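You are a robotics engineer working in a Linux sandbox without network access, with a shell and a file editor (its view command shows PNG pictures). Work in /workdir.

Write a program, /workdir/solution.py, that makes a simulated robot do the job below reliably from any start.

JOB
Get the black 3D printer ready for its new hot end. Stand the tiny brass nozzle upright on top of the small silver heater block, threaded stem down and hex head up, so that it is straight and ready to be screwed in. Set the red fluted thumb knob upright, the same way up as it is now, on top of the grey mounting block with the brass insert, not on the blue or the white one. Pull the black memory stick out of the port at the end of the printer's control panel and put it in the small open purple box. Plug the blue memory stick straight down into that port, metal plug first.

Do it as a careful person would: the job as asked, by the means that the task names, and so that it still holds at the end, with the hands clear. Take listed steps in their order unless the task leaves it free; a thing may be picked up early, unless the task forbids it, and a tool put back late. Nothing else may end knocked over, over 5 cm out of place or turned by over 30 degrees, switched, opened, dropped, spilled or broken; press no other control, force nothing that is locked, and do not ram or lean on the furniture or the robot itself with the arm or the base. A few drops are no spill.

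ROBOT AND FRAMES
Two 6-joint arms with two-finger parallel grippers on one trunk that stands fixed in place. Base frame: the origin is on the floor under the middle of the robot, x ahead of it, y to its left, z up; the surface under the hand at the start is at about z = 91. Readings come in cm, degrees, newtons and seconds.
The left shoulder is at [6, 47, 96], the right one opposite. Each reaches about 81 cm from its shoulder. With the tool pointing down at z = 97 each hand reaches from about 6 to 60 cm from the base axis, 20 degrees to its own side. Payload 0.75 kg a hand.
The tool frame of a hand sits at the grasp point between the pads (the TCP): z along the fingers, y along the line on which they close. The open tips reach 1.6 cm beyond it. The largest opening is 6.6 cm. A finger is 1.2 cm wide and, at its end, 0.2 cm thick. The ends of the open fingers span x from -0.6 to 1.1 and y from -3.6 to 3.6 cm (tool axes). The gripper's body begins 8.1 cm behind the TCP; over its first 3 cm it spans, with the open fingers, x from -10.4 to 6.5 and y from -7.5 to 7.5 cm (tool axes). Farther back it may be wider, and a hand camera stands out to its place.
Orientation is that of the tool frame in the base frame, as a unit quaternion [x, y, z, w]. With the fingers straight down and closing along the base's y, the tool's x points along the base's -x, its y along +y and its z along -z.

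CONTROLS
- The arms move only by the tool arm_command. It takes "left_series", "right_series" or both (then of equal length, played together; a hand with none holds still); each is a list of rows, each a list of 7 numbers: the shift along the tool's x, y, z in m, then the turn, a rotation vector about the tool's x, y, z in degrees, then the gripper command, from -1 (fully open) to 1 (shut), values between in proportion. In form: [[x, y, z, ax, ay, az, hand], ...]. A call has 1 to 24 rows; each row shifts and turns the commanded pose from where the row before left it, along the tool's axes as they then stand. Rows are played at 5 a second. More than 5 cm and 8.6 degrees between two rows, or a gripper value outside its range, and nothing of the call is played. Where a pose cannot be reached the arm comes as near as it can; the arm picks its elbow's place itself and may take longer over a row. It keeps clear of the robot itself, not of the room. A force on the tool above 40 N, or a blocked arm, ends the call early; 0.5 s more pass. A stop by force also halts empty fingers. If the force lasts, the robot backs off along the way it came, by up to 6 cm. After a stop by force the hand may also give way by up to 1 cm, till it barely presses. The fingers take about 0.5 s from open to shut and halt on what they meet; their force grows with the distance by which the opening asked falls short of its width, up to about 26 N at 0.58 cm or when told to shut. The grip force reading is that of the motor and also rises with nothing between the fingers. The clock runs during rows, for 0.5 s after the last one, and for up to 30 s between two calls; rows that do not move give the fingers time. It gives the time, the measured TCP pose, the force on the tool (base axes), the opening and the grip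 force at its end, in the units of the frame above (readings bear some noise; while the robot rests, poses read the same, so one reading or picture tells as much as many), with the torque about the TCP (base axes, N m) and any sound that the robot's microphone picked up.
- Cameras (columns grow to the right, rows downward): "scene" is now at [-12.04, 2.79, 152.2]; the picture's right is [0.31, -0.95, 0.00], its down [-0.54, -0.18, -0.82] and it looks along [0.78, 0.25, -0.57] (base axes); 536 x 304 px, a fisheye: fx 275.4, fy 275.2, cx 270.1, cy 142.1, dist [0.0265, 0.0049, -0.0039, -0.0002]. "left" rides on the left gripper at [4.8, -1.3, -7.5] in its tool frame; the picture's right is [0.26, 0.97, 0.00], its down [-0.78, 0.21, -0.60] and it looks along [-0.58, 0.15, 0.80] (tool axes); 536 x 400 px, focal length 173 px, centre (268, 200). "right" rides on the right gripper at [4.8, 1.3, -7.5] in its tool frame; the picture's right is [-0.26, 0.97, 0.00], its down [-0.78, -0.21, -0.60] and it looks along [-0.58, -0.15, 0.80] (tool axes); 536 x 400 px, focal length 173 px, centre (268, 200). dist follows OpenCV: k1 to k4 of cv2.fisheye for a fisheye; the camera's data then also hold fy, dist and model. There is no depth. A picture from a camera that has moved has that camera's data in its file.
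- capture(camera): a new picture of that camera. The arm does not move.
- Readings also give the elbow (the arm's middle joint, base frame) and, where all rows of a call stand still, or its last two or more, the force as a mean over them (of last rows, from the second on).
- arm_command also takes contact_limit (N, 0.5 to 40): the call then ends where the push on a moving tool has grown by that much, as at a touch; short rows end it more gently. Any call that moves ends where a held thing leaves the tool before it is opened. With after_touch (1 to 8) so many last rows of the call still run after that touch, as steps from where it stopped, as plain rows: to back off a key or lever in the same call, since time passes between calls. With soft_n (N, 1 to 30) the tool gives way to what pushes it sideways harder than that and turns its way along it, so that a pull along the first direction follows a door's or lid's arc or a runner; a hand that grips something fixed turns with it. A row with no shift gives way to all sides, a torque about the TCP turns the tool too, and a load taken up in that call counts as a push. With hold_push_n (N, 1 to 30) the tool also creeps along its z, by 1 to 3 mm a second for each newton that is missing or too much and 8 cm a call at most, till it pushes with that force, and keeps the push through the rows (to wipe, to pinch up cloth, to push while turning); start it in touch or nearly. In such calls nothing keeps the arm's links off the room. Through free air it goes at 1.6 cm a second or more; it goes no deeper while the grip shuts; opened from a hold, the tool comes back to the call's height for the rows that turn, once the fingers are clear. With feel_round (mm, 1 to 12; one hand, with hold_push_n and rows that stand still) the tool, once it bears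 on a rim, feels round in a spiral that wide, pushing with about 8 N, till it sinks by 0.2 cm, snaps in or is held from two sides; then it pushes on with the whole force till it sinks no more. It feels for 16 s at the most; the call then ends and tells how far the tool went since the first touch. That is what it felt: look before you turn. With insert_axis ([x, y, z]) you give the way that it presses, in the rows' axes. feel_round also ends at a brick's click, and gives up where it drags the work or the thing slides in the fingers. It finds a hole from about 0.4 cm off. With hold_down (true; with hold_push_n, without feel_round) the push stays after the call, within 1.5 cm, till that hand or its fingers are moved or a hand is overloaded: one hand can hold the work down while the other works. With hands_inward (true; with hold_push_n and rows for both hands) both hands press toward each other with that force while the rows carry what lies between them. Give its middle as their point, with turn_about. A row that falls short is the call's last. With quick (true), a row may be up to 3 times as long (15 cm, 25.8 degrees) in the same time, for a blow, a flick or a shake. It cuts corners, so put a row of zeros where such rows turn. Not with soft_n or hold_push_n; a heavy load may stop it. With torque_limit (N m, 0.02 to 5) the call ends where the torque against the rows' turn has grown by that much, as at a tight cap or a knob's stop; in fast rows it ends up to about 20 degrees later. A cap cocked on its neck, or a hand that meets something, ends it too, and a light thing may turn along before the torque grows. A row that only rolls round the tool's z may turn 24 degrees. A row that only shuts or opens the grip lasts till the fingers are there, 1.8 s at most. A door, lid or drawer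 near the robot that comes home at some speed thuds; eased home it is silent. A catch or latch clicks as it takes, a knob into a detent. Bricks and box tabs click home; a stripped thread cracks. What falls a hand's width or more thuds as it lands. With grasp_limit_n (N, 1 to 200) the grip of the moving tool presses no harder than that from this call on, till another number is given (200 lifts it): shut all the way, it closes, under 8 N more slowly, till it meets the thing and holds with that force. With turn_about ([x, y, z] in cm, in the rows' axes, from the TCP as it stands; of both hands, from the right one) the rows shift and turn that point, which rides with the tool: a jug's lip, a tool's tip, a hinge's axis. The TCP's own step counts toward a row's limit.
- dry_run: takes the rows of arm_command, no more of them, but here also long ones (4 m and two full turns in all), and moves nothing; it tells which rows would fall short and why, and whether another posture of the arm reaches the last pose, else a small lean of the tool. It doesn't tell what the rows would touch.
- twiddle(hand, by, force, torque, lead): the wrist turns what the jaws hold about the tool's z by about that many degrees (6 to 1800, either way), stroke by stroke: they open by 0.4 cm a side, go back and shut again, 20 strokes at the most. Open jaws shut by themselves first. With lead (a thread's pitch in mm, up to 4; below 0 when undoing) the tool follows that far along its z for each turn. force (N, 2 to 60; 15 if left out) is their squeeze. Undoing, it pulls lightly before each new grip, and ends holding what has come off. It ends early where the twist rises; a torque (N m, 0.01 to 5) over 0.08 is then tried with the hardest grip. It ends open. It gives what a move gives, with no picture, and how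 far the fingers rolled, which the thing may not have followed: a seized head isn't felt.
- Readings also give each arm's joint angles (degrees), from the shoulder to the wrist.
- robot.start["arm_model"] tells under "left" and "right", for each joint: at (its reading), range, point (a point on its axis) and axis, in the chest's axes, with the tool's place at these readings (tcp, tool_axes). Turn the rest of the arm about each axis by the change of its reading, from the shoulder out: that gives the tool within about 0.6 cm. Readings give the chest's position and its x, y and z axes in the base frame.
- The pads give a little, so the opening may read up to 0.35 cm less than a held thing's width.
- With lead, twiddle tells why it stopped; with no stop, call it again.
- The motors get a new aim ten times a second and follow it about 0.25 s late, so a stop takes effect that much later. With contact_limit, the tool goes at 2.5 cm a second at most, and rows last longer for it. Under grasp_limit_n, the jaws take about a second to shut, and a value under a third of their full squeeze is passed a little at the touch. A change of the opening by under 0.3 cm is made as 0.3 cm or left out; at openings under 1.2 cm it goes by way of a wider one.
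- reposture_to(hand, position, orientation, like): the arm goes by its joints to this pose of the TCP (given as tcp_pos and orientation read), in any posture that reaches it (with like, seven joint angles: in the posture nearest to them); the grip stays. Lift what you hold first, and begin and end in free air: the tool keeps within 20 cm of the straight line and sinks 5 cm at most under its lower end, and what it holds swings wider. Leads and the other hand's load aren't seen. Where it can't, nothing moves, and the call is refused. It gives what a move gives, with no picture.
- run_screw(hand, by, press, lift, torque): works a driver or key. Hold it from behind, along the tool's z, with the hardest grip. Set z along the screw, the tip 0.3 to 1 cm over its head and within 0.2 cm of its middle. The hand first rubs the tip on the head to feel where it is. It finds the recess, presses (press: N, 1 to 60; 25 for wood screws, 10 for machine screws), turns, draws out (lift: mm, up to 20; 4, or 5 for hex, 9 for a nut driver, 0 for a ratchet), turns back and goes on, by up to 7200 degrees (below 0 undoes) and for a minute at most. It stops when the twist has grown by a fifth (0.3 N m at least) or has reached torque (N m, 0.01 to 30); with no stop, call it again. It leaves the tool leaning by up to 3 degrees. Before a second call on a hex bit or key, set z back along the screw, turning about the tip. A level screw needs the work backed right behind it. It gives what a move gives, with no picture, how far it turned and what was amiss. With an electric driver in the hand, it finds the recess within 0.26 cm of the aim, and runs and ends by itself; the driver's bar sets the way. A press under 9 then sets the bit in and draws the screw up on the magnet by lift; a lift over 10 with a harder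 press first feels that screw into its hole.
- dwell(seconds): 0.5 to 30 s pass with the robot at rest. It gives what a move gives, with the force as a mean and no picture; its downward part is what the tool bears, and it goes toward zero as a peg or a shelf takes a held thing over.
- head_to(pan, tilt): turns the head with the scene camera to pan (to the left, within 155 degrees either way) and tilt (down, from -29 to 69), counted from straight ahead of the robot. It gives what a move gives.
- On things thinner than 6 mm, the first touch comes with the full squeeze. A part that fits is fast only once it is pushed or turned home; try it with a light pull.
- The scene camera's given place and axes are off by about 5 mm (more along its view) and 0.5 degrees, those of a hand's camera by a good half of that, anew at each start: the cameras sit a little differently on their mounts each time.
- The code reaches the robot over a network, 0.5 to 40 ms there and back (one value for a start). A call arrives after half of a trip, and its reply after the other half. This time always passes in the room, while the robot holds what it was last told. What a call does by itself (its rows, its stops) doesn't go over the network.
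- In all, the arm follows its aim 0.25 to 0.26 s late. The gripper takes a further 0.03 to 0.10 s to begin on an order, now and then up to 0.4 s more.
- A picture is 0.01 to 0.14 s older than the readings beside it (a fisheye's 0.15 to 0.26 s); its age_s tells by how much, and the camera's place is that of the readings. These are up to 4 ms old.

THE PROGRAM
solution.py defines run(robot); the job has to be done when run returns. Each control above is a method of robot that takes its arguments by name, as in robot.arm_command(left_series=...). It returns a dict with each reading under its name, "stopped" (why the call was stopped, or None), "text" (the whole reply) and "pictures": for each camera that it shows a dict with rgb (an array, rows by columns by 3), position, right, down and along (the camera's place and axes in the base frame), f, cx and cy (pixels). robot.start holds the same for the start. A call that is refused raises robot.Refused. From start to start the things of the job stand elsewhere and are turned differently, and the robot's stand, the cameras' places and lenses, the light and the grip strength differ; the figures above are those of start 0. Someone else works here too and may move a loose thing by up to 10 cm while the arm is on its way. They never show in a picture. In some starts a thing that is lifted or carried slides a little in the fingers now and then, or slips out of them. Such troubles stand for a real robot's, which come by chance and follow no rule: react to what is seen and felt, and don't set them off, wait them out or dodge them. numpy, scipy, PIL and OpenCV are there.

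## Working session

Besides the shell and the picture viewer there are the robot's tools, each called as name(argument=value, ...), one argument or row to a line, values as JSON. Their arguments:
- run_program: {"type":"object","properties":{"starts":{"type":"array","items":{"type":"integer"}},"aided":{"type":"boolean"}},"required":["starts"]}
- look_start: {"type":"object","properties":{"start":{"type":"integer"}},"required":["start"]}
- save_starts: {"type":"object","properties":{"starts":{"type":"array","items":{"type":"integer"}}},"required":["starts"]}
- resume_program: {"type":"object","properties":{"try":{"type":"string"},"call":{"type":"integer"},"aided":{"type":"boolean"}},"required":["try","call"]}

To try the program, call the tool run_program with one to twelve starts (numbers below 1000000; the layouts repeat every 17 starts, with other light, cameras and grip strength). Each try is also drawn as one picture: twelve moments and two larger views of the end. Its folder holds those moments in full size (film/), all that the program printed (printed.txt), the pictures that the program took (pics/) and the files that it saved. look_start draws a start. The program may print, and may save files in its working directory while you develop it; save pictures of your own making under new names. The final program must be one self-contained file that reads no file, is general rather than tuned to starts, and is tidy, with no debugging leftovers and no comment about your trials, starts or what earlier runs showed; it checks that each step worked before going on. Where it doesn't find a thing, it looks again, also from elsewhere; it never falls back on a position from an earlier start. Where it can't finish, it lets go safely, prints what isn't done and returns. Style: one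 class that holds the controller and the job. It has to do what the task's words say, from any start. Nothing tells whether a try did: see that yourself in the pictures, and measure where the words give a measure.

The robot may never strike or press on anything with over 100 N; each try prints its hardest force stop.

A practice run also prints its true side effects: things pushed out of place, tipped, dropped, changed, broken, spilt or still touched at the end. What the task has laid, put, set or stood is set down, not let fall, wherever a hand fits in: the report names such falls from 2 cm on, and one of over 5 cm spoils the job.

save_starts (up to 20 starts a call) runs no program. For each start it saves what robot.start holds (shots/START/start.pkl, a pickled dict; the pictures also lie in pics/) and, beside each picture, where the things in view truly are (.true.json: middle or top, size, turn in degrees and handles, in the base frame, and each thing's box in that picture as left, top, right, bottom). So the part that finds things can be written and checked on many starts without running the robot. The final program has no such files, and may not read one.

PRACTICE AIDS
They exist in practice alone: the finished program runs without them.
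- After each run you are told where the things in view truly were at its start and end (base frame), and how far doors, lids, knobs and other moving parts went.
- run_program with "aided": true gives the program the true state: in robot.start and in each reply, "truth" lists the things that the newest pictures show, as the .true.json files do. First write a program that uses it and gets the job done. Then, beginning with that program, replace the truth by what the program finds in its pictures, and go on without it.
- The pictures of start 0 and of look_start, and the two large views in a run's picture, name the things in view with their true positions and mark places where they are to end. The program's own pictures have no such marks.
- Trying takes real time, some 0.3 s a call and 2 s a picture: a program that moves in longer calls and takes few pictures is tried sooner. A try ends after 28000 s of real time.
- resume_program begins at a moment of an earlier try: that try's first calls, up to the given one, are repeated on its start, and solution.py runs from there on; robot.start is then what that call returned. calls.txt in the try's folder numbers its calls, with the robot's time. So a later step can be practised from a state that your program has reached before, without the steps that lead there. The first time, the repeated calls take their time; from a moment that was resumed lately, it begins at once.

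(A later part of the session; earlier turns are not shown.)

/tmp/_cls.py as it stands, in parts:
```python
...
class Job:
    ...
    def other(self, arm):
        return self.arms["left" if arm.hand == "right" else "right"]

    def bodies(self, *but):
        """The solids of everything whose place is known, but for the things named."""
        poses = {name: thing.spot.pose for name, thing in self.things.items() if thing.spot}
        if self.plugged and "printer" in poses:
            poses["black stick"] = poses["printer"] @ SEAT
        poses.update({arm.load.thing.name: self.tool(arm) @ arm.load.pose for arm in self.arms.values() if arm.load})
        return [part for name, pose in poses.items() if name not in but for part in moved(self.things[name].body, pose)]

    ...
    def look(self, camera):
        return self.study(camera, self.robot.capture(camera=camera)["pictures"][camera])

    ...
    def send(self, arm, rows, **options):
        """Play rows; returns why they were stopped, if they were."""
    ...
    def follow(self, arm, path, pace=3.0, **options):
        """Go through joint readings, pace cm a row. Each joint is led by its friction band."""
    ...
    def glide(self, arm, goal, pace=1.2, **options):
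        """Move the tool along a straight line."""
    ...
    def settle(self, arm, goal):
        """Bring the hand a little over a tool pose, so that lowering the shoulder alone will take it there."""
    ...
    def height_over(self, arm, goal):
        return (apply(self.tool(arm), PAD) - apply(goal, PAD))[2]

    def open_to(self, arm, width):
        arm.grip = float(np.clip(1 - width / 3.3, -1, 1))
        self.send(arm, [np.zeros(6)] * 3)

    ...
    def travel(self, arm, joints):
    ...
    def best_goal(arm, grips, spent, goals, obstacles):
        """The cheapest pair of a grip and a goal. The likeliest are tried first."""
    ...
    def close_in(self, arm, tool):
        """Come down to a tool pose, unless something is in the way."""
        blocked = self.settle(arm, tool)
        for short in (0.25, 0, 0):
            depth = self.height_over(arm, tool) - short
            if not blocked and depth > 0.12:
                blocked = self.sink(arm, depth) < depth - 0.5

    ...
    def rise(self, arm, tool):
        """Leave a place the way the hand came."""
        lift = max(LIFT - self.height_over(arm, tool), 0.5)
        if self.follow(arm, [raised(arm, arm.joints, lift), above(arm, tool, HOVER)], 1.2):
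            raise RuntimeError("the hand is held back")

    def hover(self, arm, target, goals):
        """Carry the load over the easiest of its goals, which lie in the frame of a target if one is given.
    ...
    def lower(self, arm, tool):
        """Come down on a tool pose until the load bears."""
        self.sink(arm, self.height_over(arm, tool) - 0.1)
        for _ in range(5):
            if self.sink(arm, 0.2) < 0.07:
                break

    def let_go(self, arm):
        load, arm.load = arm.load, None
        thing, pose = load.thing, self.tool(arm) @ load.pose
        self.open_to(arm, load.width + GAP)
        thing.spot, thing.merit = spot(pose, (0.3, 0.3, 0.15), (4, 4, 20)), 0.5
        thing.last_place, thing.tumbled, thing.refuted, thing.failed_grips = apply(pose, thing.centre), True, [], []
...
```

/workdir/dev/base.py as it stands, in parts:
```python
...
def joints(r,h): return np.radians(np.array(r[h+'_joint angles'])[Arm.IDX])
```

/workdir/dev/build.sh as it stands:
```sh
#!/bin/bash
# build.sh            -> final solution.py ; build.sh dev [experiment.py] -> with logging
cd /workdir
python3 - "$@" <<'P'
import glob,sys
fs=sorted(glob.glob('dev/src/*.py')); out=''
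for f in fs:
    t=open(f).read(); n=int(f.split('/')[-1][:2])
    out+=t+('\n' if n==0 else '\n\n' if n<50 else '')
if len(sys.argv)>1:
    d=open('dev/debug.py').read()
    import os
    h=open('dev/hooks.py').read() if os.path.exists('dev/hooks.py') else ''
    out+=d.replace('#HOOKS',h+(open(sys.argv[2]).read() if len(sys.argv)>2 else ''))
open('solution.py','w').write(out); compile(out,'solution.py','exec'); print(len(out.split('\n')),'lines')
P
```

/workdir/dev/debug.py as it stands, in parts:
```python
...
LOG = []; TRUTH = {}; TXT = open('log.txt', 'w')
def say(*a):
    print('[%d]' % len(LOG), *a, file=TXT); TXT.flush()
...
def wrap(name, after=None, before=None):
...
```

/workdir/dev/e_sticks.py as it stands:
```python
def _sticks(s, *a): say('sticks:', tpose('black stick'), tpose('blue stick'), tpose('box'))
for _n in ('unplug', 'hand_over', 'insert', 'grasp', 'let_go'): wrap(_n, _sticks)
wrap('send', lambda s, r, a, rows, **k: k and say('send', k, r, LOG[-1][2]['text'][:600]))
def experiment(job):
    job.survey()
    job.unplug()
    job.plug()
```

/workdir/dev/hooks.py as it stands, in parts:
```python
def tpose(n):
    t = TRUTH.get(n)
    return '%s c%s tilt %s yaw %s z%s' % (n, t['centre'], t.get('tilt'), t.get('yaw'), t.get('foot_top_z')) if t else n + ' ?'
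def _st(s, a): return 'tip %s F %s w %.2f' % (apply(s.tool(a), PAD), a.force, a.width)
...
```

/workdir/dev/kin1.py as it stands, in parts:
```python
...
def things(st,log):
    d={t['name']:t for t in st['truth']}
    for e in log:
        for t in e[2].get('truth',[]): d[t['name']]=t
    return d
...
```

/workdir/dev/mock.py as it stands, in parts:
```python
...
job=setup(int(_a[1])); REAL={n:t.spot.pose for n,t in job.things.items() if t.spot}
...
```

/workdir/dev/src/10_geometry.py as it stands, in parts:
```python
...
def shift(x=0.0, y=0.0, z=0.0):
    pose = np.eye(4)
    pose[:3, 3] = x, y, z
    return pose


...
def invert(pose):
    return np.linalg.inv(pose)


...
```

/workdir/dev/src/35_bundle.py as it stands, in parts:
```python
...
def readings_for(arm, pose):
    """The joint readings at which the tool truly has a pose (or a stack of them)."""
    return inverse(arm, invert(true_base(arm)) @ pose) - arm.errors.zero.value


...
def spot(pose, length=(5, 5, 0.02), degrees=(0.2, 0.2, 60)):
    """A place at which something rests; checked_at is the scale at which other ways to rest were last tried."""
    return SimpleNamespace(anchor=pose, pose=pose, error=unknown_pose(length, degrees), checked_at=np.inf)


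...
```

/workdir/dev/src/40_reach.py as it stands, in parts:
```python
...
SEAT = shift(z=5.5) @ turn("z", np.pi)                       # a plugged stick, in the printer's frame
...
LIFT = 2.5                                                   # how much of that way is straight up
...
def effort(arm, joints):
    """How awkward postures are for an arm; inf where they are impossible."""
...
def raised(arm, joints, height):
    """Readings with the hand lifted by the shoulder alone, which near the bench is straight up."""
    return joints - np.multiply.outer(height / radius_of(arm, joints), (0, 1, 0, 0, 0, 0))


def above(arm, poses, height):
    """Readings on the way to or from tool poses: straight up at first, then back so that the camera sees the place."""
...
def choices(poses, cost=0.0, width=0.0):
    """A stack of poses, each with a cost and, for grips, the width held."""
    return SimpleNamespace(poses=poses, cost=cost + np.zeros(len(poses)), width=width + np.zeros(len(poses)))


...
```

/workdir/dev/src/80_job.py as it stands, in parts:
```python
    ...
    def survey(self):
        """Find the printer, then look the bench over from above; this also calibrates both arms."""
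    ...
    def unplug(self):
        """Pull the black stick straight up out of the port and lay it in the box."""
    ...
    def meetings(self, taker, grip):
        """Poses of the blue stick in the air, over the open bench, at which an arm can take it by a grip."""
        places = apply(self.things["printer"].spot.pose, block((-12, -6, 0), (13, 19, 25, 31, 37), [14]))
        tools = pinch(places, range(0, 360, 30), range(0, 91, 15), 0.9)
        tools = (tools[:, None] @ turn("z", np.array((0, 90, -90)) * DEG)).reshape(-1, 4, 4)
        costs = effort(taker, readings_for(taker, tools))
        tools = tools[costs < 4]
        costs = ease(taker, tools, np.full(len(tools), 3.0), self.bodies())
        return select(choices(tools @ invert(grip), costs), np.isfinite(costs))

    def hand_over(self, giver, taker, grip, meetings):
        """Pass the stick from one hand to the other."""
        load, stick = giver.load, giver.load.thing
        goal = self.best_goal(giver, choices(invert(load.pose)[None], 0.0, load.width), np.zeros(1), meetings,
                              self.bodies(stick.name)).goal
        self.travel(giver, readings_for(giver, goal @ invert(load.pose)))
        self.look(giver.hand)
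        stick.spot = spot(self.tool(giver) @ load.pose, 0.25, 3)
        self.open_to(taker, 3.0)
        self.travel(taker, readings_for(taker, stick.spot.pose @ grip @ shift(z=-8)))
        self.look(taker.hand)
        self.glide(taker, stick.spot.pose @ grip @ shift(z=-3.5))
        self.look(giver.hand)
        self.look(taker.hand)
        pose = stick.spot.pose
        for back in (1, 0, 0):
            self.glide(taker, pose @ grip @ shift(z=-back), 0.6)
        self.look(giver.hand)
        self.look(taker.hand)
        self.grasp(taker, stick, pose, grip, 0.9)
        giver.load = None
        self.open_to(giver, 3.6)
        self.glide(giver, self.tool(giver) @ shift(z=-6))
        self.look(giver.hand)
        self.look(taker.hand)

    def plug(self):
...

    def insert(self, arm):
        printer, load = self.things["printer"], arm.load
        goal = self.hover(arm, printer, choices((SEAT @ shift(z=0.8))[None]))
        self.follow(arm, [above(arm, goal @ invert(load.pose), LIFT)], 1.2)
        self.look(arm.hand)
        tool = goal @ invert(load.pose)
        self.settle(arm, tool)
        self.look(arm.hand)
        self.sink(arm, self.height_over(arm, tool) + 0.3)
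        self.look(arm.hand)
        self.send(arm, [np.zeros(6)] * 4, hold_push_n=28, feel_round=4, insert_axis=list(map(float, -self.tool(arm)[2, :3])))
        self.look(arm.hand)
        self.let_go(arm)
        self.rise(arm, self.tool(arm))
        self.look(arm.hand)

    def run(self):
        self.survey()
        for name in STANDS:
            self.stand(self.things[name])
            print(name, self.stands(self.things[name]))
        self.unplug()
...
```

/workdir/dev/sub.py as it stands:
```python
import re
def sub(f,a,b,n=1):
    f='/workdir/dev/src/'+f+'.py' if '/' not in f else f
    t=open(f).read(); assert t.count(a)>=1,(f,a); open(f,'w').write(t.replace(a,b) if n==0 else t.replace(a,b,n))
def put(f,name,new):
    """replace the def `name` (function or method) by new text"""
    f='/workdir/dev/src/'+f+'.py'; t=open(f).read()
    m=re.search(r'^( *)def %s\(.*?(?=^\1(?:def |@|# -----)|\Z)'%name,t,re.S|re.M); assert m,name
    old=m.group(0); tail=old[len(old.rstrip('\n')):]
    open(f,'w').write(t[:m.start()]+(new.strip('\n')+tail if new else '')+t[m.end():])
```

run_program(
  starts=[8,5],
  aided=true,
)

```text
start 8: the program ran to its end; ended at 136 s after 67 calls; force stops 0; side effects: stick is still touched; picture: runs/010_start8/film.png
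truly, at the start (base frame, cm): brass nozzle middle [38.4, 2.4, 92.0], turned 74.0 degrees; heater block middle [50.1, 13.0, 91.5], turned 78.0 degrees; red fluted knob middle [35.3, 25.4, 92.0], turned 14.0 degrees; grey mounting block middle [55.0, 10.5, 92.0], turned 92.0 degrees; black memory stick middle [46.0, -9.6, 99.1], turned -180.0 degrees; purple project box middle [39.2, -5.4, 92.3], turned -178.0 degrees; blue memory stick middle [45.4, 22.1, 91.4], turned 70.0 degrees; printer one stick port top [46.0, -9.6, 96.5], turned 180.0 degrees; printer one back right levelling wheel middle [48.2, -50.7, 98.0], turned to 0.0 degrees (shut -180.0, open 180.0); printer two power button middle [18.3, -72.1, 102.8], slid to -0.0 (shut 0.0, open 0.2); printer one front right levelling wheel middle [48.2, -25.3, 98.0], turned to 0.0 degrees (shut -180.0, open 180.0); printer one print head middle [61.1, -36.9, 122.7], slid to 0.0 (shut -13.0, open 14.0); printer one bed middle [61.0, -38.0, 100.1], slid to 0.0 (shut -9.0, open 7.0); printer one gantry middle [67.9, -39.0, 123.1], slid to 16.0 (shut 0.0, open 36.0); blank memory stick middle [58.0, 42.0, 93.6], turned 90.0 degrees
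truly, at the end (base frame, cm): brass nozzle middle [38.4, 2.4, 92.0], turned 74.0 degrees; red fluted knob middle [35.3, 25.4, 92.0], turned 14.0 degrees; black memory stick middle [39.6, -5.4, 92.3], turned 3.0 degrees; purple project box middle [39.2, -5.4, 92.3], turned -178.0 degrees; blue memory stick middle [35.9, 16.0, 104.7], turned -56.0 degrees; printer one stick port top [46.0, -9.6, 96.5], turned 180.0 degrees; blank memory stick middle [58.0, 42.0, 93.6], turned 90.0 degrees; blue mounting block middle [71.0, 14.5, 92.0], turned 98.0 degrees; printer one mode dial middle [63.0, -7.2, 95.5], turned to -0.0 degrees (shut 0.0, open 240.0); white mounting block middle [71.0, 21.0, 92.0], turned 106.0 degrees; printer one front right levelling wheel middle [48.2, -25.3, 98.0], turned to 0.0 degrees (shut -180.0, open 180.0); ball bearing middle [58.0, 50.0, 91.3], turned 90.0 degrees; bed sponge middle [75.7, 25.5, 92.6]; passed parts tray middle [69.0, 40.0, 92.7], turned 90.0 degrees
truly, parts that move: printer one back right levelling wheel turns from -180 (shut) to 180 (open) degrees: 0 at the start, 0 to 0 on the way, 0 at the end; printer two power button slides from 0 (shut) to 2 (open) mm: -0 at the start, -0 to -0 on the way, -0 at the end; printer one front right levelling wheel turns from -180 (shut) to 180 (open) degrees: 0 at the start, 0 to 0 on the way, 0 at the end; printer one print head slides from -130 (shut) to 140 (open) mm: 0 at the start, 0 to 0 on the way, 0 at the end; printer one bed slides from -90 (shut) to 70 (open) mm: 0 at the start, 0 to 0 on the way, 0 at the end; printer one gantry slides from 0 (shut) to 360 (open) mm: 160 at the start, 160 to 160 on the way, 160 at the end; printer two mode dial turns from 0 (shut) to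 240 (open) degrees: -0 at the start, -0 to -0 on the way, -0 at the end; printer two start button slides from 0 (shut) to 2 (open) mm: -0 at the start, -0 to -0 on the way, -0 at the end
Traceback (most recent call last):
  File "solution.py", line 1685, in run
    (globals().get('experiment') or Job.run)(job)
    ~~~~~~~~~~~~~~~~~~~~~~~~~~~~~~~~~~~~~~~~^^^^^
  File "solution.py", line 1680, in experiment
    job.plug()
    ~~~~~~~~^^
  File "solution.py", line 1586, in plug
    self.hand_over(giver, taker, grip, meetings)
    ~~~~~~~~~~~~~~^^^^^^^^^^^^^^^^^^^^^^^^^^^^^^
  File "solution.py", line 1649, in g
    r = f(self, *a, **k)
  File "solution.py", line 1572, in hand_over
    self.grasp(taker, stick, pose, grip, 0.9)
    ~~~~~~~~~~^^^^^^^^^^^^^^^^^^^^^^^^^^^^^^^
  File "solution.py", line 1649, in g
    r = f(self, *a, **k)
  File "solution.py", line 1399, in grasp
    raise RuntimeError(f"the fingers missed the {thing.name}")
RuntimeError: the fingers missed the blue stick
calls 67 pics 21 clock 136 real 192 cpu 23

start 5: the program ran to its end; ended at 166 s after 83 calls; force stops 0; side effects: none; picture: runs/010_start5/film.png
truly, at the start (base frame, cm): brass nozzle middle [36.0, -14.8, 92.0], turned -170.0 degrees; heater block middle [65.9, -27.0, 91.5], turned -36.0 degrees; red fluted knob middle [40.5, -5.3, 92.0], turned 122.0 degrees; grey mounting block middle [64.0, -11.1, 92.0], turned -99.0 degrees; black memory stick middle [51.0, -34.6, 99.1], turned -180.0 degrees; purple project box middle [39.4, -34.7, 92.3], turned 54.0 degrees; blue memory stick middle [50.4, -2.9, 91.4], turned 70.0 degrees; printer one stick port top [51.0, -34.6, 96.5], turned -180.0 degrees; printer one front right levelling wheel middle [53.2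, -50.3, 98.0], turned to 0.0 degrees (shut -180.0, open 180.0); orange gearbox gear middle [63.0, 50.0, 91.6], turned 90.0 degrees; blue gearbox gear middle [63.0, 58.0, 91.6], turned 90.0 degrees
truly, at the end (base frame, cm): heater block middle [65.9, -27.0, 91.5], turned -36.0 degrees; red fluted knob middle [40.5, -5.3, 92.0], turned 122.0 degrees; grey mounting block middle [64.0, -11.1, 92.0], turned -99.0 degrees; black memory stick middle [39.6, -35.3, 92.3], turned -106.0 degrees; purple project box middle [39.4, -34.7, 92.3], turned 54.0 degrees; blue memory stick middle [51.3, -34.2, 99.2], turned 179.0 degrees; printer one stick port top [51.0, -34.6, 96.5], turned -180.0 degrees; printer one stop button middle [58.5, -31.3, 94.1], slid to -0.0 (shut 0.0, open 0.2); printer one start button middle [62.5, -32.1, 94.7], slid to -0.0 (shut 0.0, open 0.2); printer one front right levelling wheel middle [53.2, -50.3, 98.0], turned to 0.0 degrees (shut -180.0, open 180.0); printer one mode dial middle [68.0, -32.1, 95.5], turned to -0.0 degrees (shut 0.0, open 240.0); printer one front left levelling wheel middle [78.8, -50.3, 98.0], turned to 0.0 degrees (shut -180.0, open 180.0); printer one bed middle [66.0, -63.0, 100.1], slid to 0.0 (shut -9.0, open 7.0); blue mounting block middle [76.0, -10.5, 92.0], turned 98.0 degrees; printer one print head middle [66.1, -61.8, 122.7], slid to 0.0 (shut -13.0, open 14.0); white mounting block middle [76.0, -4.0, 92.0], turned 106.0 degrees
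truly, parts that move: printer one front right levelling wheel turns from -180 (shut) to 180 (open) degrees: 0 at the start, 0 to 0 on the way, 0 at the end; printer one mode dial turns from 0 (shut) to 240 (open) degrees: -0 at the start, -0 to -0 on the way, -0 at the end; printer one bed slides from -90 (shut) to 70 (open) mm: 0 at the start, 0 to 0 on the way, 0 at the end; printer one front left levelling wheel turns from -180 (shut) to 180 (open) degrees: 0 at the start, 0 to 0 on the way, 0 at the end; printer one print head slides from -130 (shut) to 140 (open) mm: 0 at the start, 0 to 0 on the way, 0 at the end; printer one stop button slides from 0 (shut) to 2 (open) mm: -0 at the start, -0 to -0 on the way, -0 at the end; printer one start button slides from 0 (shut) to 2 (open) mm: -0 at the start, -0 to -0 on the way, -0 at the end; printer one power button slides from 0 (shut) to 2 (open) mm: -0 at the start, -0 to -0 on the way, -0 at the end
calls 83 pics 29 clock 166 real 262 cpu 37
```

```bash
cd /workdir && sed -n '/plan black/,$p' runs/010_start5/log.txt | cut -c1-420
```

```text
[15] plan black stick right 3.6 z [ 0.31  0.   -0.95] xz -0.3 -> [-0.35 -0.47 -0.81]
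[16] open 2.00 tip [ 46.06 -25.78 108.16] F [-8.2 -1.9 -4.5] w 2.01
[17] travelled right [ 0.06 -0.54  1.22  0.12 -0.76  0.18]
[18] view right  prin*0.78[ 0.59 -0.05] knob-0.93 box-0.76 blue-0.83 grey*0.84[ 0.56 -0.06 -0.  ] nozz-0.90 heat*0.68[ 0.58 -0.1   0.05]
[20] settled [ 0.01  0.02 -1.   -0.49  1.51 -0.12] tip [ 51.75 -34.69 100.84] F [-1.3 -1.6  2.5] w 2.01
[21] sank 0.68 of 0.75 tip [ 51.77 -34.56 100.16] F [ 0.7 -0.2  4.3] w 2.01 None
[22] sank 0.42 of 0.32 tip [ 51.77 -34.54  99.74] F [-3.8 -1.2  1.5] w 2.01 None
[23] open 0.00 tip [ 51.78 -34.55  99.73] F [-4.6 -2.3  2.7] w 0.78
[23] sticks: black stick c[51.0, -34.5, 99.1] tilt 1 yaw -180.0 z[96.5, 101.7] blue stick c[50.4, -2.9, 91.4] tilt 90 yaw 70.0 z[91.0, 91.9] box c[39.4, -34.7, 92.3] tilt 0 yaw 54.0 z[91.0, 93.6]
[24] glided [ 0.08 -0.01  0.11 -0.01 -0.58  0.16] tip [ 51.7  -34.54 100.42] F [ -0.5  -1.5 -11. ] w 0.78 
[25] glided [ 0.09 -0.06 -0.04  0.    0.    0.04] tip [ 51.61 -34.48 101.26] F [-0.6 -1.  -9.4] w 0.78 
[26] glided [ 0.08  0.01  0.03 -0.02  0.    0.15] tip [ 51.53 -34.49 102.03] F [-0.8 -0.8 -9.7] w 0.78 
[28] travelled right [ 0.04  0.19 -1.01 -0.47  0.24  0.15]
[29] load None slid [ 0.  0.  0.  0. -0.  0.] err [ 0.52  0.07 -0.13] tilt 53.6 54
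[29] view right  prin-0.78 knob-0.93 box*0.76[ 0.47 -0.12 -0.  ] blue-0.83 grey-0.84 nozz-0.90 heat-0.68
[31] load None slid [ 0.  0.  0.  0. -0.  0.] err [ 0.48 -0.01 -0.05] tilt 50.9 51
[31] view right  prin-0.78 knob-0.93 box*0.76[ 0.47 -0.1  -0.  ] blue-0.83 grey-0.84 nozz-0.90 heat-0.68
[32] settled [-0.01 -0.02 -1.25 -0.99  2.18  0.07] tip [ 39.99 -34.64  94.71] F [-0.2  0.6  4.1] w 0.78
[33] sank 1.15 of 1.15 tip [ 39.97 -34.63  93.56] F [0.  0.4 4.4] w 0.78 None
[34] sank 0.01 of 0.20 tip [ 39.97 -34.63  93.55] F [-6.7 -3.9  3.1] w 0.78 None
[35] open 2.00 tip [ 39.95 -34.64  93.35] F [-4.  -2.8  2.3] w 1.98
[35] sticks: black stick c[39.6, -35.3, 92.3] tilt 90 yaw -106.0 z[91.4, 93.2] blue stick c[50.4, -2.9, 91.4] tilt 90 yaw 70.0 z[91.0, 91.9] box c[39.4, -34.7, 92.3] tilt 0 yaw 54.0 z[91.0, 93.6]
[37] view right  prin-0.78 knob-0.93 box*0.76[ 0.45 -0.12 -0.  ] blue-0.83 grey-0.84 nozz-0.90 heat-0.68
[37] put: nozzle c[36.0, -14.8, 92.0] tilt 0 yaw -170.0 z[91.0, 93.0] heater c[65.9, -27.0, 91.5] tilt 0 yaw -36.0 z[91.0, 92.1] knob c[40.5, -5.3, 92.0] tilt 0 yaw 122.0 z[91.0, 93.0] grey block c[64.0, -11.1, 92.0] tilt 0 yaw -99.0 z[91.0, 93.0]
[37] sticks: black stick c[39.6, -35.3, 92.3] tilt 90 yaw -106.0 z[91.4, 93.2] blue stick c[50.4, -2.9, 91.4] tilt 90 yaw 70.0 z[91.0, 91.9] box c[39.4, -34.7, 92.3] tilt 0 yaw 54.0 z[91.0, 93.6]
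[38] plan blue stick left 3.9 z [ 0.63 -0.23 -0.74] xz -0.7 -> [ 0.29 -0.78 -0.55]
[39] open 2.90 tip [ 54.14   2.64 100.6 ] F [-6.2  4.6 -0.8] w 2.91
[40] travelled left [-0.47  0.53 -1.63  0.22  0.9   0.01]
[41] view left  prin*0.78[ 0.58 -0.15] knob-0.93 box-0.76 blue*0.86[ 0.6  -0.1   0.05] grey*0.84[ 0.58 -0.15 -0.  ] nozz-0.90 heat*0.68[ 0.59 -0.2   0.05]
[43] view left F prin-0.78 knob-0.93 box-0.76 blue*0.86[ 0.63 -0.14  0.04] grey-0.84 nozz-0.90 heat-0.68 blac*0.70[21.26 35.54 -0.41]
[45] settled [ 0.03  0.05 -0.93  0.66  0.31 -0.08] tip [51.01 -3.09 92.44] F [-9.3 12.1  0.2] w 2.91
[46] sank 0.41 of 0.68 tip [51.02 -3.09 92.04] F [ 3.3 -4.1  6. ] w 2.91 None
[47] sank 0.61 of 0.53 tip [50.91 -3.16 91.43] F [-12.4  16.1   0.8] w 2.91 None
[48] open 0.00 tip [50.94 -3.17 91.42] F [-6.7  8.5  3.4] w 1.68
[48] sticks: black stick c[39.6, -35.3, 92.3] tilt 90 yaw -106.0 z[91.4, 93.2] blue stick c[50.4, -3.0, 91.5] tilt 90 yaw 70.0 z[91.0, 91.9] box c[39.4, -34.7, 92.3] tilt 0 yaw 54.0 z[91.0, 93.6]
[50] travelled left [-0.18 -0.47  0.02  0.4  -0.04 -0.15]
[51] load sup 0.66 strain 2 slid [-0.04 -0.06 -0.02  0.11 -0.2  -0.64] err [ 0.53 -0.15  0.07] tilt 74.7 75
[51] view left  prin*0.78[ 0.61 -0.19] knob-0.93 box*0.76[ 0.49 -0.24  0.  ] grey*0.84[ 0.63 -0.19 -0.  ] nozz-0.90 heat*0.68[ 0.61 -0.25  0.05] blac-0.70
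[52] open 3.00 tip [ 21.42 -43.43 107.54] F [ 0.9 -1.5 -3.1] w 2.97
[54] travelled right [-0.02  0.21 -0.32 -0.38  0.2   0.42]
[55] view right  prin-0.78 knob*0.93[ 0.65 -0.09  0.01] box-0.76 blue*0.86[ 0.49 -0.14  0.15] grey-0.84 nozz*0.90[ 0.62 -0.13 -0.  ] heat-0.68 blac-0.70
[56] glided [-0.06 -0.07  0.14 -0.05  0.08 -0.05] tip [ 40.94 -17.51 106.77] F [20.6  4.   0.5] w 2.97 
[57] load sup 0.64 strain 2 slid [ 0.05  0.04  0.04 -0.13 -1.07  0.81] err [ 0.63 -0.02  0.04] tilt 73.5 75
[57] view left  prin*0.78[ 0.65 -0.2 ] knob-0.93 box*0.76[ 0.55 -0.27 -0.  ] blue*0.86[ 0.57 -0.09  0.01] grey*0.84[ 0.69 -0.22  0.  ] nozz-0.90 heat*0.68[ 0.64 -0.27  0.04] blac-0.70
[58] view right  prin-0.78 knob*0.93[ 0.65 -0.14  0.01] box-0.76 blue*0.86[ 0.57 -0.09  0.01] grey-0.84 nozz*0.90[ 0.61 -0.16  0.  ] heat-0.68 blac-0.70
[59] glided [ 0.02  0.23 -0.04  0.04  0.12 -0.21] tip [ 39.61 -15.65 106.33] F [18.9  4.7  0. ] w 2.97 
[60] glided [ 0.   -0.01 -0.14  0.02  0.46  0.15] tip [ 39.16 -14.58 106.14] F [19.2  4.9  0.2] w 2.97 
[61] glided [ 0.05 -0.04 -0.13  0.17  0.24  0.09] tip [ 39.1  -14.55 106.14] F [2.1 0.  3.2] w 2.97 
[62] load sup 0.57 strain 0 slid [-0.   -0.03  0.   -0.29 -0.15 -0.32] err [ 0.54 -0.14  0.08] tilt 73.1 75
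[62] view left  prin*0.78[ 0.66 -0.2 ] knob-0.93 box*0.76[ 0.56 -0.26 -0.  ] blue*0.86[ 0.58 -0.19 -0.06] grey*0.84[ 0.69 -0.22  0.01] nozz-0.90 heat*0.68[ 0.65 -0.27  0.03] blac-0.70
[63] view right  prin-0.78 knob*0.93[ 0.67 -0.15  0.01] box-0.76 blue*0.86[ 0.57 -0.14 -0.14] grey-0.84 nozz*0.90[ 0.63 -0.14  0.01] heat-0.68 blac-0.70
[64] open 0.00 tip [ 39.1  -14.52 106.07] F [-1.  -0.7  2.8] w 0.78
[64] sticks: black stick c[39.6, -35.3, 92.3] tilt 90 yaw -106.0 z[91.4, 93.2] blue stick c[38.5, -13.7, 106.0] tilt 75 yaw 19.0 z[104.9, 107.2] box c[39.4, -34.7, 92.3] tilt 0 yaw 54.0 z[91.0, 93.6]
[65] open 3.60 tip [ 39.07 -13.8  105.97] F [ 3.1 -4.8  2.6] w 3.57
[66] glided [-0.22  0.06  0.69 -0.3  -0.22 -0.34] tip [ 37.52  -9.14 108.53] F [ 14.  -19.7   5. ] w 3.57 
[67] view left  prin*0.78[ 0.64 -0.17] knob-0.93 box*0.76[ 0.56 -0.23 -0.  ] grey*0.84[ 0.7  -0.23  0.  ] nozz-0.90 heat*0.68[ 0.63 -0.26  0.04] blac-0.70
[68] load sup 0.54 strain 4 slid [ 0.03 -0.14 -0.01  0.75  0.03 -0.45] err [ 0.55 -0.12 -0.04] tilt 74.6 74
[68] view right  prin-0.78 knob-0.93 box-0.76 grey-0.84 nozz*0.90[ 0.62 -0.14  0.01] heat-0.68 blac-0.70
[68] sticks: black stick c[39.6, -35.3, 92.3] tilt 90 yaw -106.0 z[91.4, 93.2] blue stick c[38.5, -13.7, 106.0] tilt 74 yaw 19.0 z[104.8, 107.2] box c[39.4, -34.7, 92.3] tilt 0 yaw 54.0 z[91.0, 93.6]
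[71] travelled right [-0.13  0.04  0.6   0.36  0.05  0.36]
[72] load sup 0.54 strain 4 slid [ 0.    0.13 -0.01 -0.9   0.04  2.03] err [ 0.52 -0.21 -0.04] tilt 1.9 1
[72] view right  prin*0.78[ 0.64 -0.18] knob-0.93 box-0.76 grey*0.84[ 0.7  -0.22  0.  ] nozz-0.90 heat*0.68[ 0.65 -0.26  0.04] blac-0.70
[74] load None slid [ 0.  0.  0.  0.  0. -0.] err [ 0.58 -0.28 -0.01] tilt 3.8 5
[74] view right  prin-0.78 knob-0.93 box-0.76 grey*0.84[ 0.7  -0.22  0.  ] nozz-0.90 heat-0.68 blac-0.70
[75] settled [ 0.08  0.14 -1.05 -0.42  1.45  0.18] tip [ 51.72 -34.91 101.61] F [3.1 1.2 6.2] w 0.78
[76] load sup 0.56 strain 1 slid [-0.04  0.02  0.   -0.09 -0.44  0.75] err [ 0.57 -0.23 -0.04] tilt 2.3 3
[76] view right  prin-0.78 knob-0.93 box-0.76 grey*0.84[ 0.7  -0.22  0.  ] nozz-0.90 heat-0.68 blac-0.70
[77] sank 1.23 of 1.34 tip [ 51.79 -34.85 100.38] F [-3.7 -1.3  7. ] w 0.78 None
[78] load sup 0.51 strain 0 slid [-0.02 -0.03 -0.01  0.27 -0.18  0.05] err [ 0.64 -0.3  -0.05] tilt 0.8 1
[78] view right  prin-0.78 knob-0.93 box-0.76 grey*0.84[ 0.7  -0.22  0.  ] nozz-0.90 heat-0.68 blac-0.70
[79] send {'hold_push_n': 28, 'feel_round': 4, 'insert_axis': [0.2086860747896516, 0.0027175247539103302, 0.9779789042960485]} None clock: 160.4
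left_tcp_pos: [21.21, 43.12, 108.97]
left_orientation: [0.132, 0.991, -0.004, 0.013]
left_force: [3.0, -0.4, 0.7]
left_mean force: [3.07, -0.56, 0.57]
left_torque: [-0.04, -0.04, -0.04]
left_grip_width: 3.57
left_finger_force: 0.0
left_joint angles: [14.0, -39.1, 0.0, 117.7, 0.3, 99.8, -1.2]
left_elbow: [-7.92, 50.48, 123.0]
right_tcp_pos: [51.65, -34.54, 101.0]
right_orientation: [0.005, 0.994, 0.004, 0.106]
right_force: [-25.0, -13.0, 12.7]
right_mean force: [2.14, -0.63, 16.94]
right_torque: [-0.15, -0.07, 0.01]
right_grip_width: 0.81
right_finger_force: 31.6
right_joint angles
[80] load None slid [ 0.  0.  0.  0. -0. -0.] err [ 0.83 -0.25 -0.42] tilt 2.9 7
[80] view right  prin-0.78 knob-0.93 box-0.76 grey*0.84[ 0.71 -0.23  0.  ] nozz-0.90 heat-0.68 blac-0.70
[81] open 2.00 tip [ 52.26 -34.13  97.53] F [-10.2  -5.8   2.3] w 2.04
[81] sticks: black stick c[39.6, -35.3, 92.3] tilt 90 yaw -106.0 z[91.4, 93.2] blue stick c[51.3, -34.3, 99.2] tilt 8 yaw -180.0 z[96.4, 101.9] box c[39.4, -34.7, 92.3] tilt 0 yaw 54.0 z[91.0, 93.6]
[83] view right  prin*0.79[ 0.66 -0.19] knob-0.93 box-0.76 grey*0.84[ 0.7  -0.23  0.  ] nozz-0.90 heat-0.68 blac-0.70
[83] sticks: black stick c[39.6, -35.3, 92.3] tilt 90 yaw -106.0 z[91.4, 93.2] blue stick c[51.3, -34.2, 99.2] tilt 12 yaw 179.0 z[96.4, 101.9] box c[39.4, -34.7, 92.3] tilt 0 yaw 54.0 z[91.0, 93.6]
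[83] left zero [-0.09  0.3  -0.34 -0.32 -2.53  1.26] base [-0.11  0.01  0.08 -0.21  0.09 -0.01] mount [ 0.19  0.11  0.45  0.11  0.13 -0.1 ]
[83] right zero [ 0.35  0.26 -0.04 -1.29 -1.68 -0.53] base [-0.03 -0.16  0.   -0.37 -0.2   0.03] mount [ 0.1  -0.15  0.25  0.21 -0.1  -0.12]
[83] final printer 0.79 [ 0.66 -0.19] knob 0.93 [ 0.67 -0.15  0.01] box 0.76 [ 0.57 -0.24 -0.  ] blue stick 0.00  grey block 0.84 [ 0.7  -0.23  0.  ] nozzle 0.90 [ 0.62 -0.15  0.01] heater 0.68 [ 0.67 -0.28  0.04] black stick 0.70 [21.37 35.51 -0.41]
```

View /workdir/runs/010_start5/film.png

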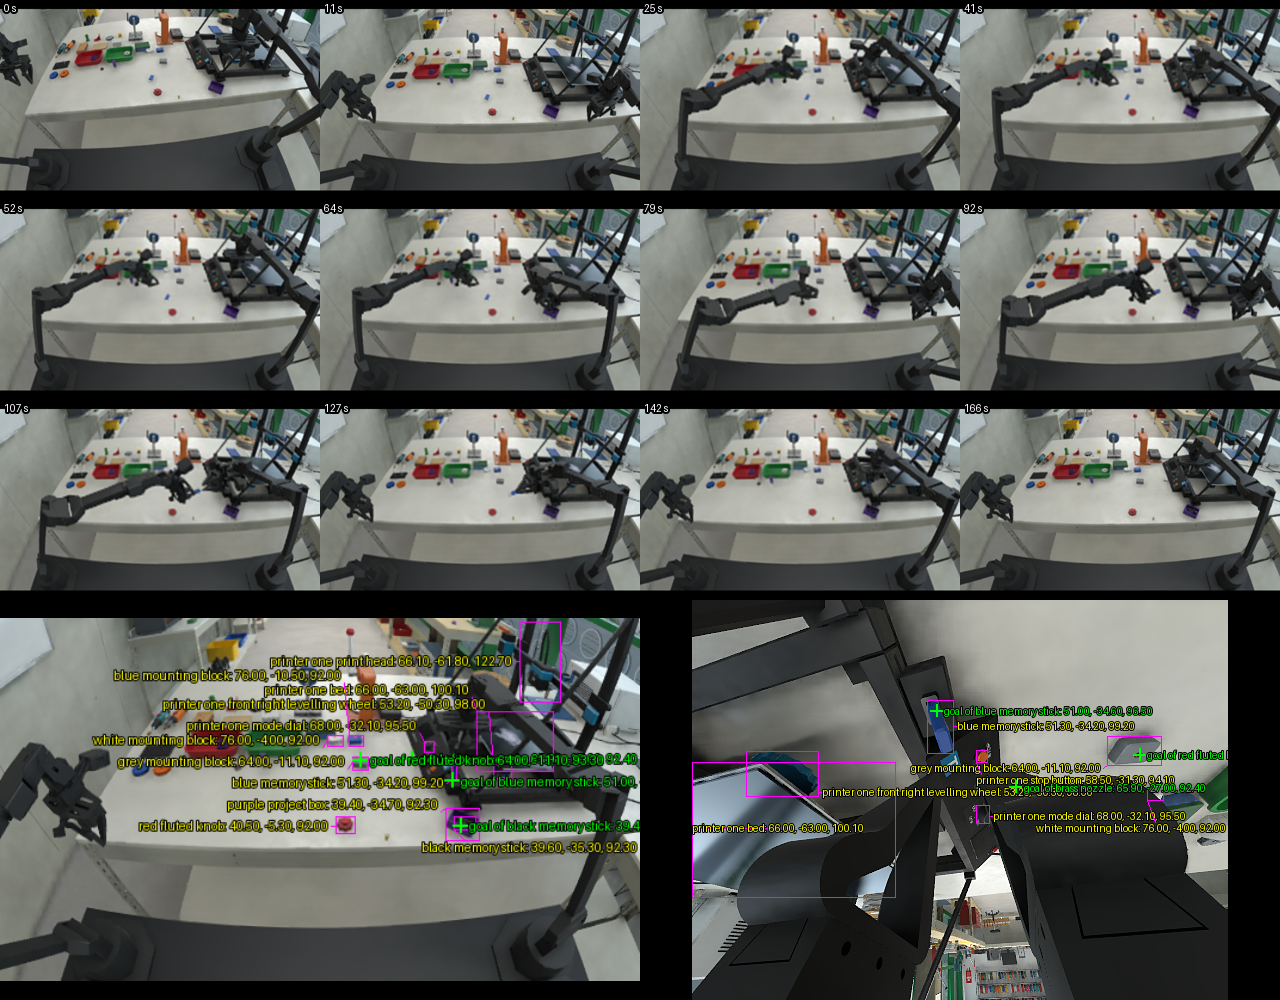

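```bash
cd /workdir && sed -n '/plan black/,$p' runs/010_start8/log.txt | cut -c1-260 | grep -v "^ \|put:"; ls runs/010_start8/pics | grep png | tail -8
```

```text
[15] plan black stick right 6.1 z [ 0.4   0.   -0.91] xz -0.4 -> [ 0.5   0.02 -0.87]
[16] open 2.00 tip [ 20.73 -41.63 107.35] F [2.3 1.7 3.3] w 2.04
[17] travelled right [ 0.34  0.98 -1.56 -0.31  0.89 -0.66]
[18] view right  prin*0.87[0.32 0.38] knob-0.87 box-0.92 blue-0.84 grey*0.83[0.19 0.52 0.  ] nozz-0.92 heat*0.73[0.14 0.47 0.05]
[20] settled [ 0.    0.02 -0.78 -0.96  0.78  0.17] tip [ 46.58  -9.24 100.63] F [-2.  -4.2  1.8] w 2.04
[21] sank 0.38 of 0.53 tip [ 46.59  -9.22 100.24] F [3.4 3.9 6.2] w 2.04 None
[22] sank 0.42 of 0.40 tip [46.57 -9.21 99.82] F [1.5 2.7 5.6] w 2.04 None
[23] open 0.00 tip [46.63 -9.24 99.76] F [-0.9 -2.4  3.8] w 0.78
[23] sticks: black stick c[46.0, -9.7, 99.1] tilt 1 yaw 180.0 z[96.5, 101.7] blue stick c[45.4, 22.1, 91.4] tilt 90 yaw 70.0 z[91.0, 91.9] box c[39.2, -5.4, 92.3] tilt 0 yaw -178.0 z[91.0, 93.6]
[24] glided [ 0.09 -0.06  0.25  0.32 -0.57 -0.03] tip [ 46.54  -9.18 100.31] F [-12.7 -17.5  -8.7] w 0.78 
[25] glided [ 0.01 -0.01  0.03 -0.11 -0.08 -0.19] tip [ 46.52  -9.17 101.08] F [-14.2 -18.8  -7.7] w 0.78 
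[26] glided [ 0.03  0.01  0.07  0.12  0.02 -0.15] tip [ 46.49  -9.17 101.81] F [-12.7 -17.8  -9.7] w 0.78 
[29] travelled right [-0.   -0.6   0.01 -0.18 -0.11  0.2 ]
[30] load None slid [ 0.  0.  0. -0. -0. -0.] err [-0.09  0.44 -0.15] tilt 54.5 54
[30] view right  prin-0.87 knob*0.87[0.17 0.41 0.01] box*0.92[0.3  0.34 0.03] blue*0.84[0.23 0.44 0.04] grey*0.83[0.28 0.49 0.  ] nozz*0.99[ 0.26  0.37 -0.03] heat*0.73[0.22 0.45 0.05]
[32] load None slid [ 0.  0.  0. -0. -0. -0.] err [-0.03  0.29 -0.03] tilt 55.2 55
[32] view right  prin-0.87 knob*0.87[0.18 0.41 0.01] box*0.92[0.33 0.34 0.03] blue*0.84[0.25 0.44 0.05] grey*0.83[0.3  0.49 0.01] nozz*0.99[ 0.29  0.37 -0.03] heat*0.73[0.24 0.45 0.03]
[33] settled [-0.07 -0.02 -1.04 -1.35  0.87  0.17] tip [39.34 -5.05 94.5 ] F [0.7 2.6 5.9] w 0.78
[34] sank 0.97 of 0.94 tip [39.36 -5.05 93.53] F [-2.9 -1.4  6. ] w 0.78 None
[35] sank 0.00 of 0.20 tip [39.37 -5.06 93.53] F [-3.8 -1.7  6.1] w 0.78 None
[36] open 2.00 tip [39.41 -5.12 93.2 ] F [-1.7 -1.9  2.6] w 1.97
[36] sticks: black stick c[39.6, -5.4, 92.3] tilt 90 yaw 3.0 z[91.4, 93.2] blue stick c[45.4, 22.1, 91.4] tilt 90 yaw 70.0 z[91.0, 91.9] box c[39.2, -5.4, 92.3] tilt 0 yaw -178.0 z[91.0, 93.6]
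[38] view right  prin-0.87 knob*0.87[0.33 0.35 0.01] box*0.92[0.48 0.28 0.03] blue*0.84[0.4  0.39 0.05] grey*0.83[0.47 0.44 0.01] nozz*0.99[ 0.44  0.32 -0.03] heat*0.73[0.4  0.4  0.04] blac*0.90[0.27 0.25 0.98]
[38] sticks: black stick c[39.6, -5.4, 92.3] tilt 90 yaw 3.0 z[91.4, 93.2] blue stick c[45.4, 22.1, 91.4] tilt 90 yaw 70.0 z[91.0, 91.9] box c[39.2, -5.4, 92.3] tilt 0 yaw -178.0 z[91.0, 93.6]
[40] plan blue stick left 2.9 z [ 0.47 -0.17 -0.87] xz -0.5 -> [-0.62 -0.57 -0.53]
[41] open 2.90 tip [ 52.15  22.59 105.89] F [-8.   2.5 -3.8] w 2.89
[42] travelled left [-0.21 -0.11 -0.    0.12 -0.09 -0.39]
[43] view left F prin-0.87 knob-0.87 box-0.92 blue*0.87[0.41 0.41 0.04] grey-0.83 nozz-0.99 heat*0.73[0.41 0.41 0.04] blac-0.90
[45] view left F prin-0.87 knob-0.87 box-0.92 blue*0.87[0.43 0.42 0.04] grey-0.83 nozz-0.99 heat-0.73 blac-0.90
[46] settled [-0.02  0.13 -0.92  0.71  1.1   0.05] tip [45.71 22.44 92.35] F [ 0.9 -0.7  5.9] w 2.89
[47] sank 0.79 of 0.67 tip [45.64 22.5  91.57] F [-1.2  0.   4.9] w 2.89 None
[48] sank 0.14 of 0.14 tip [45.6  22.53 91.42] F [-4.6  1.7  2.3] w 2.89 None
[49] open 0.00 tip [45.57 22.5  91.39] F [-5.1  1.8  4.3] w 1.67
[49] sticks: black stick c[39.6, -5.4, 92.3] tilt 90 yaw 3.0 z[91.4, 93.2] blue stick c[45.4, 22.0, 91.5] tilt 90 yaw 70.0 z[91.0, 91.9] box c[39.2, -5.4, 92.3] tilt 0 yaw -178.0 z[91.0, 93.6]
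[52] travelled left [-0.16  0.24 -0.66  0.3   0.07 -0.5 ]
[53] load sup 0.71 strain 3 slid [ 0.01 -0.09  0.02 -0.55  0.09 -0.82] err [ 0.43  0.31 -0.04] tilt 64.5 65
[53] view left  prin-0.87 knob-0.87 box*0.92[0.52 0.26 0.04] grey-0.83 nozz*0.99[ 0.49  0.3  -0.03] heat-0.73 blac-0.90
[54] open 3.00 tip [ 20.8  -41.55 107.79] F [ 2.7 -1.9  0.6] w 2.99
[56] travelled right [ 0.41  0.51 -0.16 -0.58  0.5  -0.65]
[57] view right  prin-0.87 knob*0.87[0.32 0.46 0.01] box-0.92 blue*0.87[0.36 0.33 0.1 ] grey-0.83 nozz-0.99 heat-0.73 blac-0.90
[58] glided [-0.14  0.2   0.17 -0.1  -0.77  0.36] tip [ 34.03  13.23 106.53] F [ -7.  -17.5  -1.9] w 2.99 
[59] load sup 0.70 strain 1 slid [-0.01  0.04  0.   -0.14  0.24  0.37] err [0.36 0.46 0.01] tilt 64.7 65
[59] view left  prin-0.87 knob-0.87 box*0.92[0.44 0.3  0.04] blue*0.87[0.36 0.41 0.04] grey-0.83 nozz*0.99[ 0.41  0.34 -0.03] heat-0.73 blac-0.90
[60] view right  prin-0.87 knob*0.88[0.31 0.45 0.01] box-0.92 blue*0.87[0.37 0.41 0.04] grey-0.83 nozz-0.99 heat-0.73 blac-0.90
[61] glided [ 0.01 -0.15 -0.1  -0.03  0.31  0.13] tip [ 34.95  15.62 105.59] F [ -5.5 -22.9  -4.7] w 2.99 
[62] glided [ 0.06 -0.04  0.1   0.1  -0.18 -0.05] tip [ 35.32  16.27 104.91] F [ -9.2 -22.7  -5.6] w 2.99 
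[63] glided [-0.05  0.19 -0.99 -0.92  0.22  0.02] tip [ 35.42  16.05 105.99] F [ 7.8 23.5  1.9] w 2.99 
[64] load sup 0.71 strain 0 slid [-0.   -0.01  0.02 -0.13 -0.06  0.1 ] err [0.39 0.41 0.11] tilt 64.6 65
[64] view left  prin-0.87 knob-0.88 box*0.92[0.44 0.32 0.04] blue*0.87[0.36 0.41 0.14] grey-0.83 nozz*0.99[ 0.41  0.35 -0.02] heat-0.73 blac-0.90
[65] view right  prin-0.87 knob*0.90[0.29 0.44 0.  ] box-0.92 blue*0.87[0.36 0.4  0.13] grey-0.83 nozz-0.99 heat-0.73 blac-0.90
[66] open 2.00 tip [ 35.41  15.96 105.75] F [ 6.6 19.4  1. ] w 2.04
[67] glided [-0.05 -0.14 -0.49 -0.63  0.26 -0.01] tip [ 33.31  12.54 107.91] F [ 6.9 20.3  0.4] w 2.01 
[67] Traceback (most recent call last):
RuntimeError: the fingers missed the blue stick

[67] left zero [ 0.31  0.45  0.65 -0.27 -1.6  -0.29] base [-0.05  0.28  0.4   0.25 -0.56  0.03] mount [-0.18  0.26  0.08 -0.32  0.16 -0.14]
[67] right zero [-1.66 -0.35  0.13  6.59 -1.29  0.09] base [ 0.17 -0.47 -0.07  0.36  0.2  -0.15] mount [ 0.06 -0.08  0.35  0.38  0.05  0.02]
[67] final printer 0.87 [0.54 0.34] knob 0.90 [0.29 0.44 0.  ] box 0.92 [0.43 0.31 0.04] blue stick 0.50 [0.26 0.3  0.03] grey block 0.83 [0.45 0.48 0.01] nozzle 0.99 [ 0.4   0.35 -0.02] heater 0.73 [0.38 0.45 0.04] black stick 0.90 [0.23 0.29 0.97]
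056_left.png
058_left.png
068_left.png
073_right.png
075_left.png
076_right.png
081_left.png
082_right.png
```

```bash
cd /workdir && python3 - <<'E'
exec(open('/workdir/dev/sub.py').read())
put('80_job','hand_over','''
    def hand_over(self, giver, taker, grip, meetings):
        """Pass the stick from one hand to the other."""
        load, stick = giver.load, giver.load.thing
        goal = self.best_goal(giver, choices(invert(load.pose)[None], 0.0, load.width), np.zeros(1), meetings,
                              self.bodies(stick.name)).goal
        self.travel(giver, readings_for(giver, goal @ invert(load.pose)))
        self.look(giver.hand)
        stick.spot = place = spot(self.tool(giver) @ load.pose, 0.25, 3)
        self.open_to(taker, 4.4)
        self.travel(taker, raised(taker, readings_for(taker, place.pose @ grip @ shift(z=-8)), 2))
        self.look(taker.hand)
        self.follow(taker, [raised(taker, readings_for(taker, place.pose @ grip @ shift(z=-3.5)), 1.3)], 1.2)
        self.look(giver.hand)
        self.look(taker.hand)
        self.close_in(taker, place.pose @ grip)
        self.grasp(taker, stick, place.pose, grip, 0.9)
        giver.load = None
        self.open_to(giver, 3.6)
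        self.glide(giver, self.tool(giver) @ shift(z=-6))
        self.look(giver.hand)
        self.look(taker.hand)
''')
sub('80_job','''        costs = effort(taker, readings_for(taker, tools))
        tools = tools[costs < 4]
''','''        joints, before = readings_for(taker, tools), readings_for(taker, tools @ shift(z=-8))
        tools = tools[(effort(taker, joints) < 4) & np.isfinite(effort(taker, before)) & (before[:, 1] < joints[:, 1])]
''')
put('80_job','insert','''
    def insert(self, arm):
        printer, load = self.things["printer"], arm.load
        goal = self.hover(arm, printer, choices((SEAT @ shift(z=0.8))[None]))
        self.follow(arm, [above(arm, goal @ invert(load.pose), LIFT)], 1.2)
        self.look(arm.hand)
        tool = goal @ invert(load.pose)
        self.settle(arm, tool)
        self.look(arm.hand)
        self.sink(arm, self.height_over(arm, tool) + 0.3)
        self.lower(arm, shift(z=-0.8) @ tool)
        self.look(arm.hand)
        for k in range(4):
            self.sink(arm, 0.2)
        self.look(arm.hand)
        for k in range(4):
            self.sink(arm, -0.0001)
        self.let_go(arm)
        self.rise(arm, self.tool(arm))
        self.look(arm.hand)
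''')
sub('80_job','''        for k in range(4):
            self.sink(arm, -0.0001)
''','')
E
cat > dev/e_port.py <<'E'
exec(open('/workdir/dev/e_sticks.py').read()) if 0 else None
def _sticks(s, *a, **k): say('sticks:', tpose('black stick'), tpose('blue stick'))
for _n in ('unplug', 'hand_over', 'insert', 'grasp', 'let_go'): wrap(_n, _sticks)
_grasp = Job.grasp
def grasp(s, arm, thing, pose, grip, width):
    if thing.name == 'black stick':
        q = arm.joints.copy()
        for d in (0.5, 0.7, 0.9, 0):
            s.follow(arm, [np.r_[q[0] + d / 55, arm.joints[1:]]], 0.3); say('side', d, _st(s, arm)); _sticks(s)
    _grasp(s, arm, thing, pose, grip, width)
    if thing.name == 'black stick':
        for k in range(14):
            s.send(arm, [np.r_[-s.tool(arm)[2, :3] * -0.003, 0, 0, 0], np.zeros(6), np.zeros(6)]); say('pull', _st(s, arm), LOG[-1][2].get('right_mean force'), tpose('black stick'))
        arm.play[1] = -1
Job.grasp = grasp
_sink = Job.sink
def sink(s, arm, d, **k):
    r = _sink(s, arm, d, **k)
    if arm.load and arm.load.thing.name == 'blue stick': say('   ', tpose('blue stick'))
    return r
Job.sink = sink
def experiment(job):
    job.survey()
    job.unplug()
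    job.plug()
E
sed -i 1d dev/e_port.py
for s in 8 5 9 10; do python3 dev/mock.py $s dev/e_sticks.py 2>&1 | tail -1 | cut -c1-100; grep "plan blue" /tmp/rp/log.txt; done;  python3 dev/mock.py 8 dev/e_port.py 2>&1 | tail -1 | cut -c1-100; dev/build.sh dev dev/e_port.py
```

```text
calls 71 views 27 cpu 3.5 {'printer': array([46. , -9.6, 91. ]), 'knob': array([35.3, 25.4, 91. ]), 
[32] plan blue stick left 3.0 z [ 0.47 -0.17 -0.87] xz -0.5 -> [-0.62 -0.57 -0.53]
calls 70 views 27 cpu 2.8 {'printer': array([ 51. , -34.6,  91. ]), 'knob': array([40.5, -5.3, 91. ]
[31] plan blue stick left 3.8 z [ 0.63 -0.23 -0.74] xz -0.7 -> [-0.61 -0.79 -0.06]
calls 71 views 27 cpu 2.4 {'printer': array([ 51. , -14.6,  91. ]), 'knob': array([38.2, 11.8, 91. ]
[32] plan blue stick left 3.1 z [ 0.47 -0.17 -0.87] xz -0.5 -> [-0.62 -0.57 -0.53]
calls 71 views 27 cpu 2.8 {'printer': array([ 46. , -29.6,  91. ]), 'knob': array([ 31.3, -17.5,  91
[33] plan blue stick left 3.0 z [ 0.47 -0.17 -0.87] xz -0.5 -> [-0.53 -0.81 -0.26]
calls 86 views 27 cpu 3.7 {'printer': array([46. , -9.6, 91. ]), 'knob': array([35.3, 25.4, 91. ]), 
1710 lines
```

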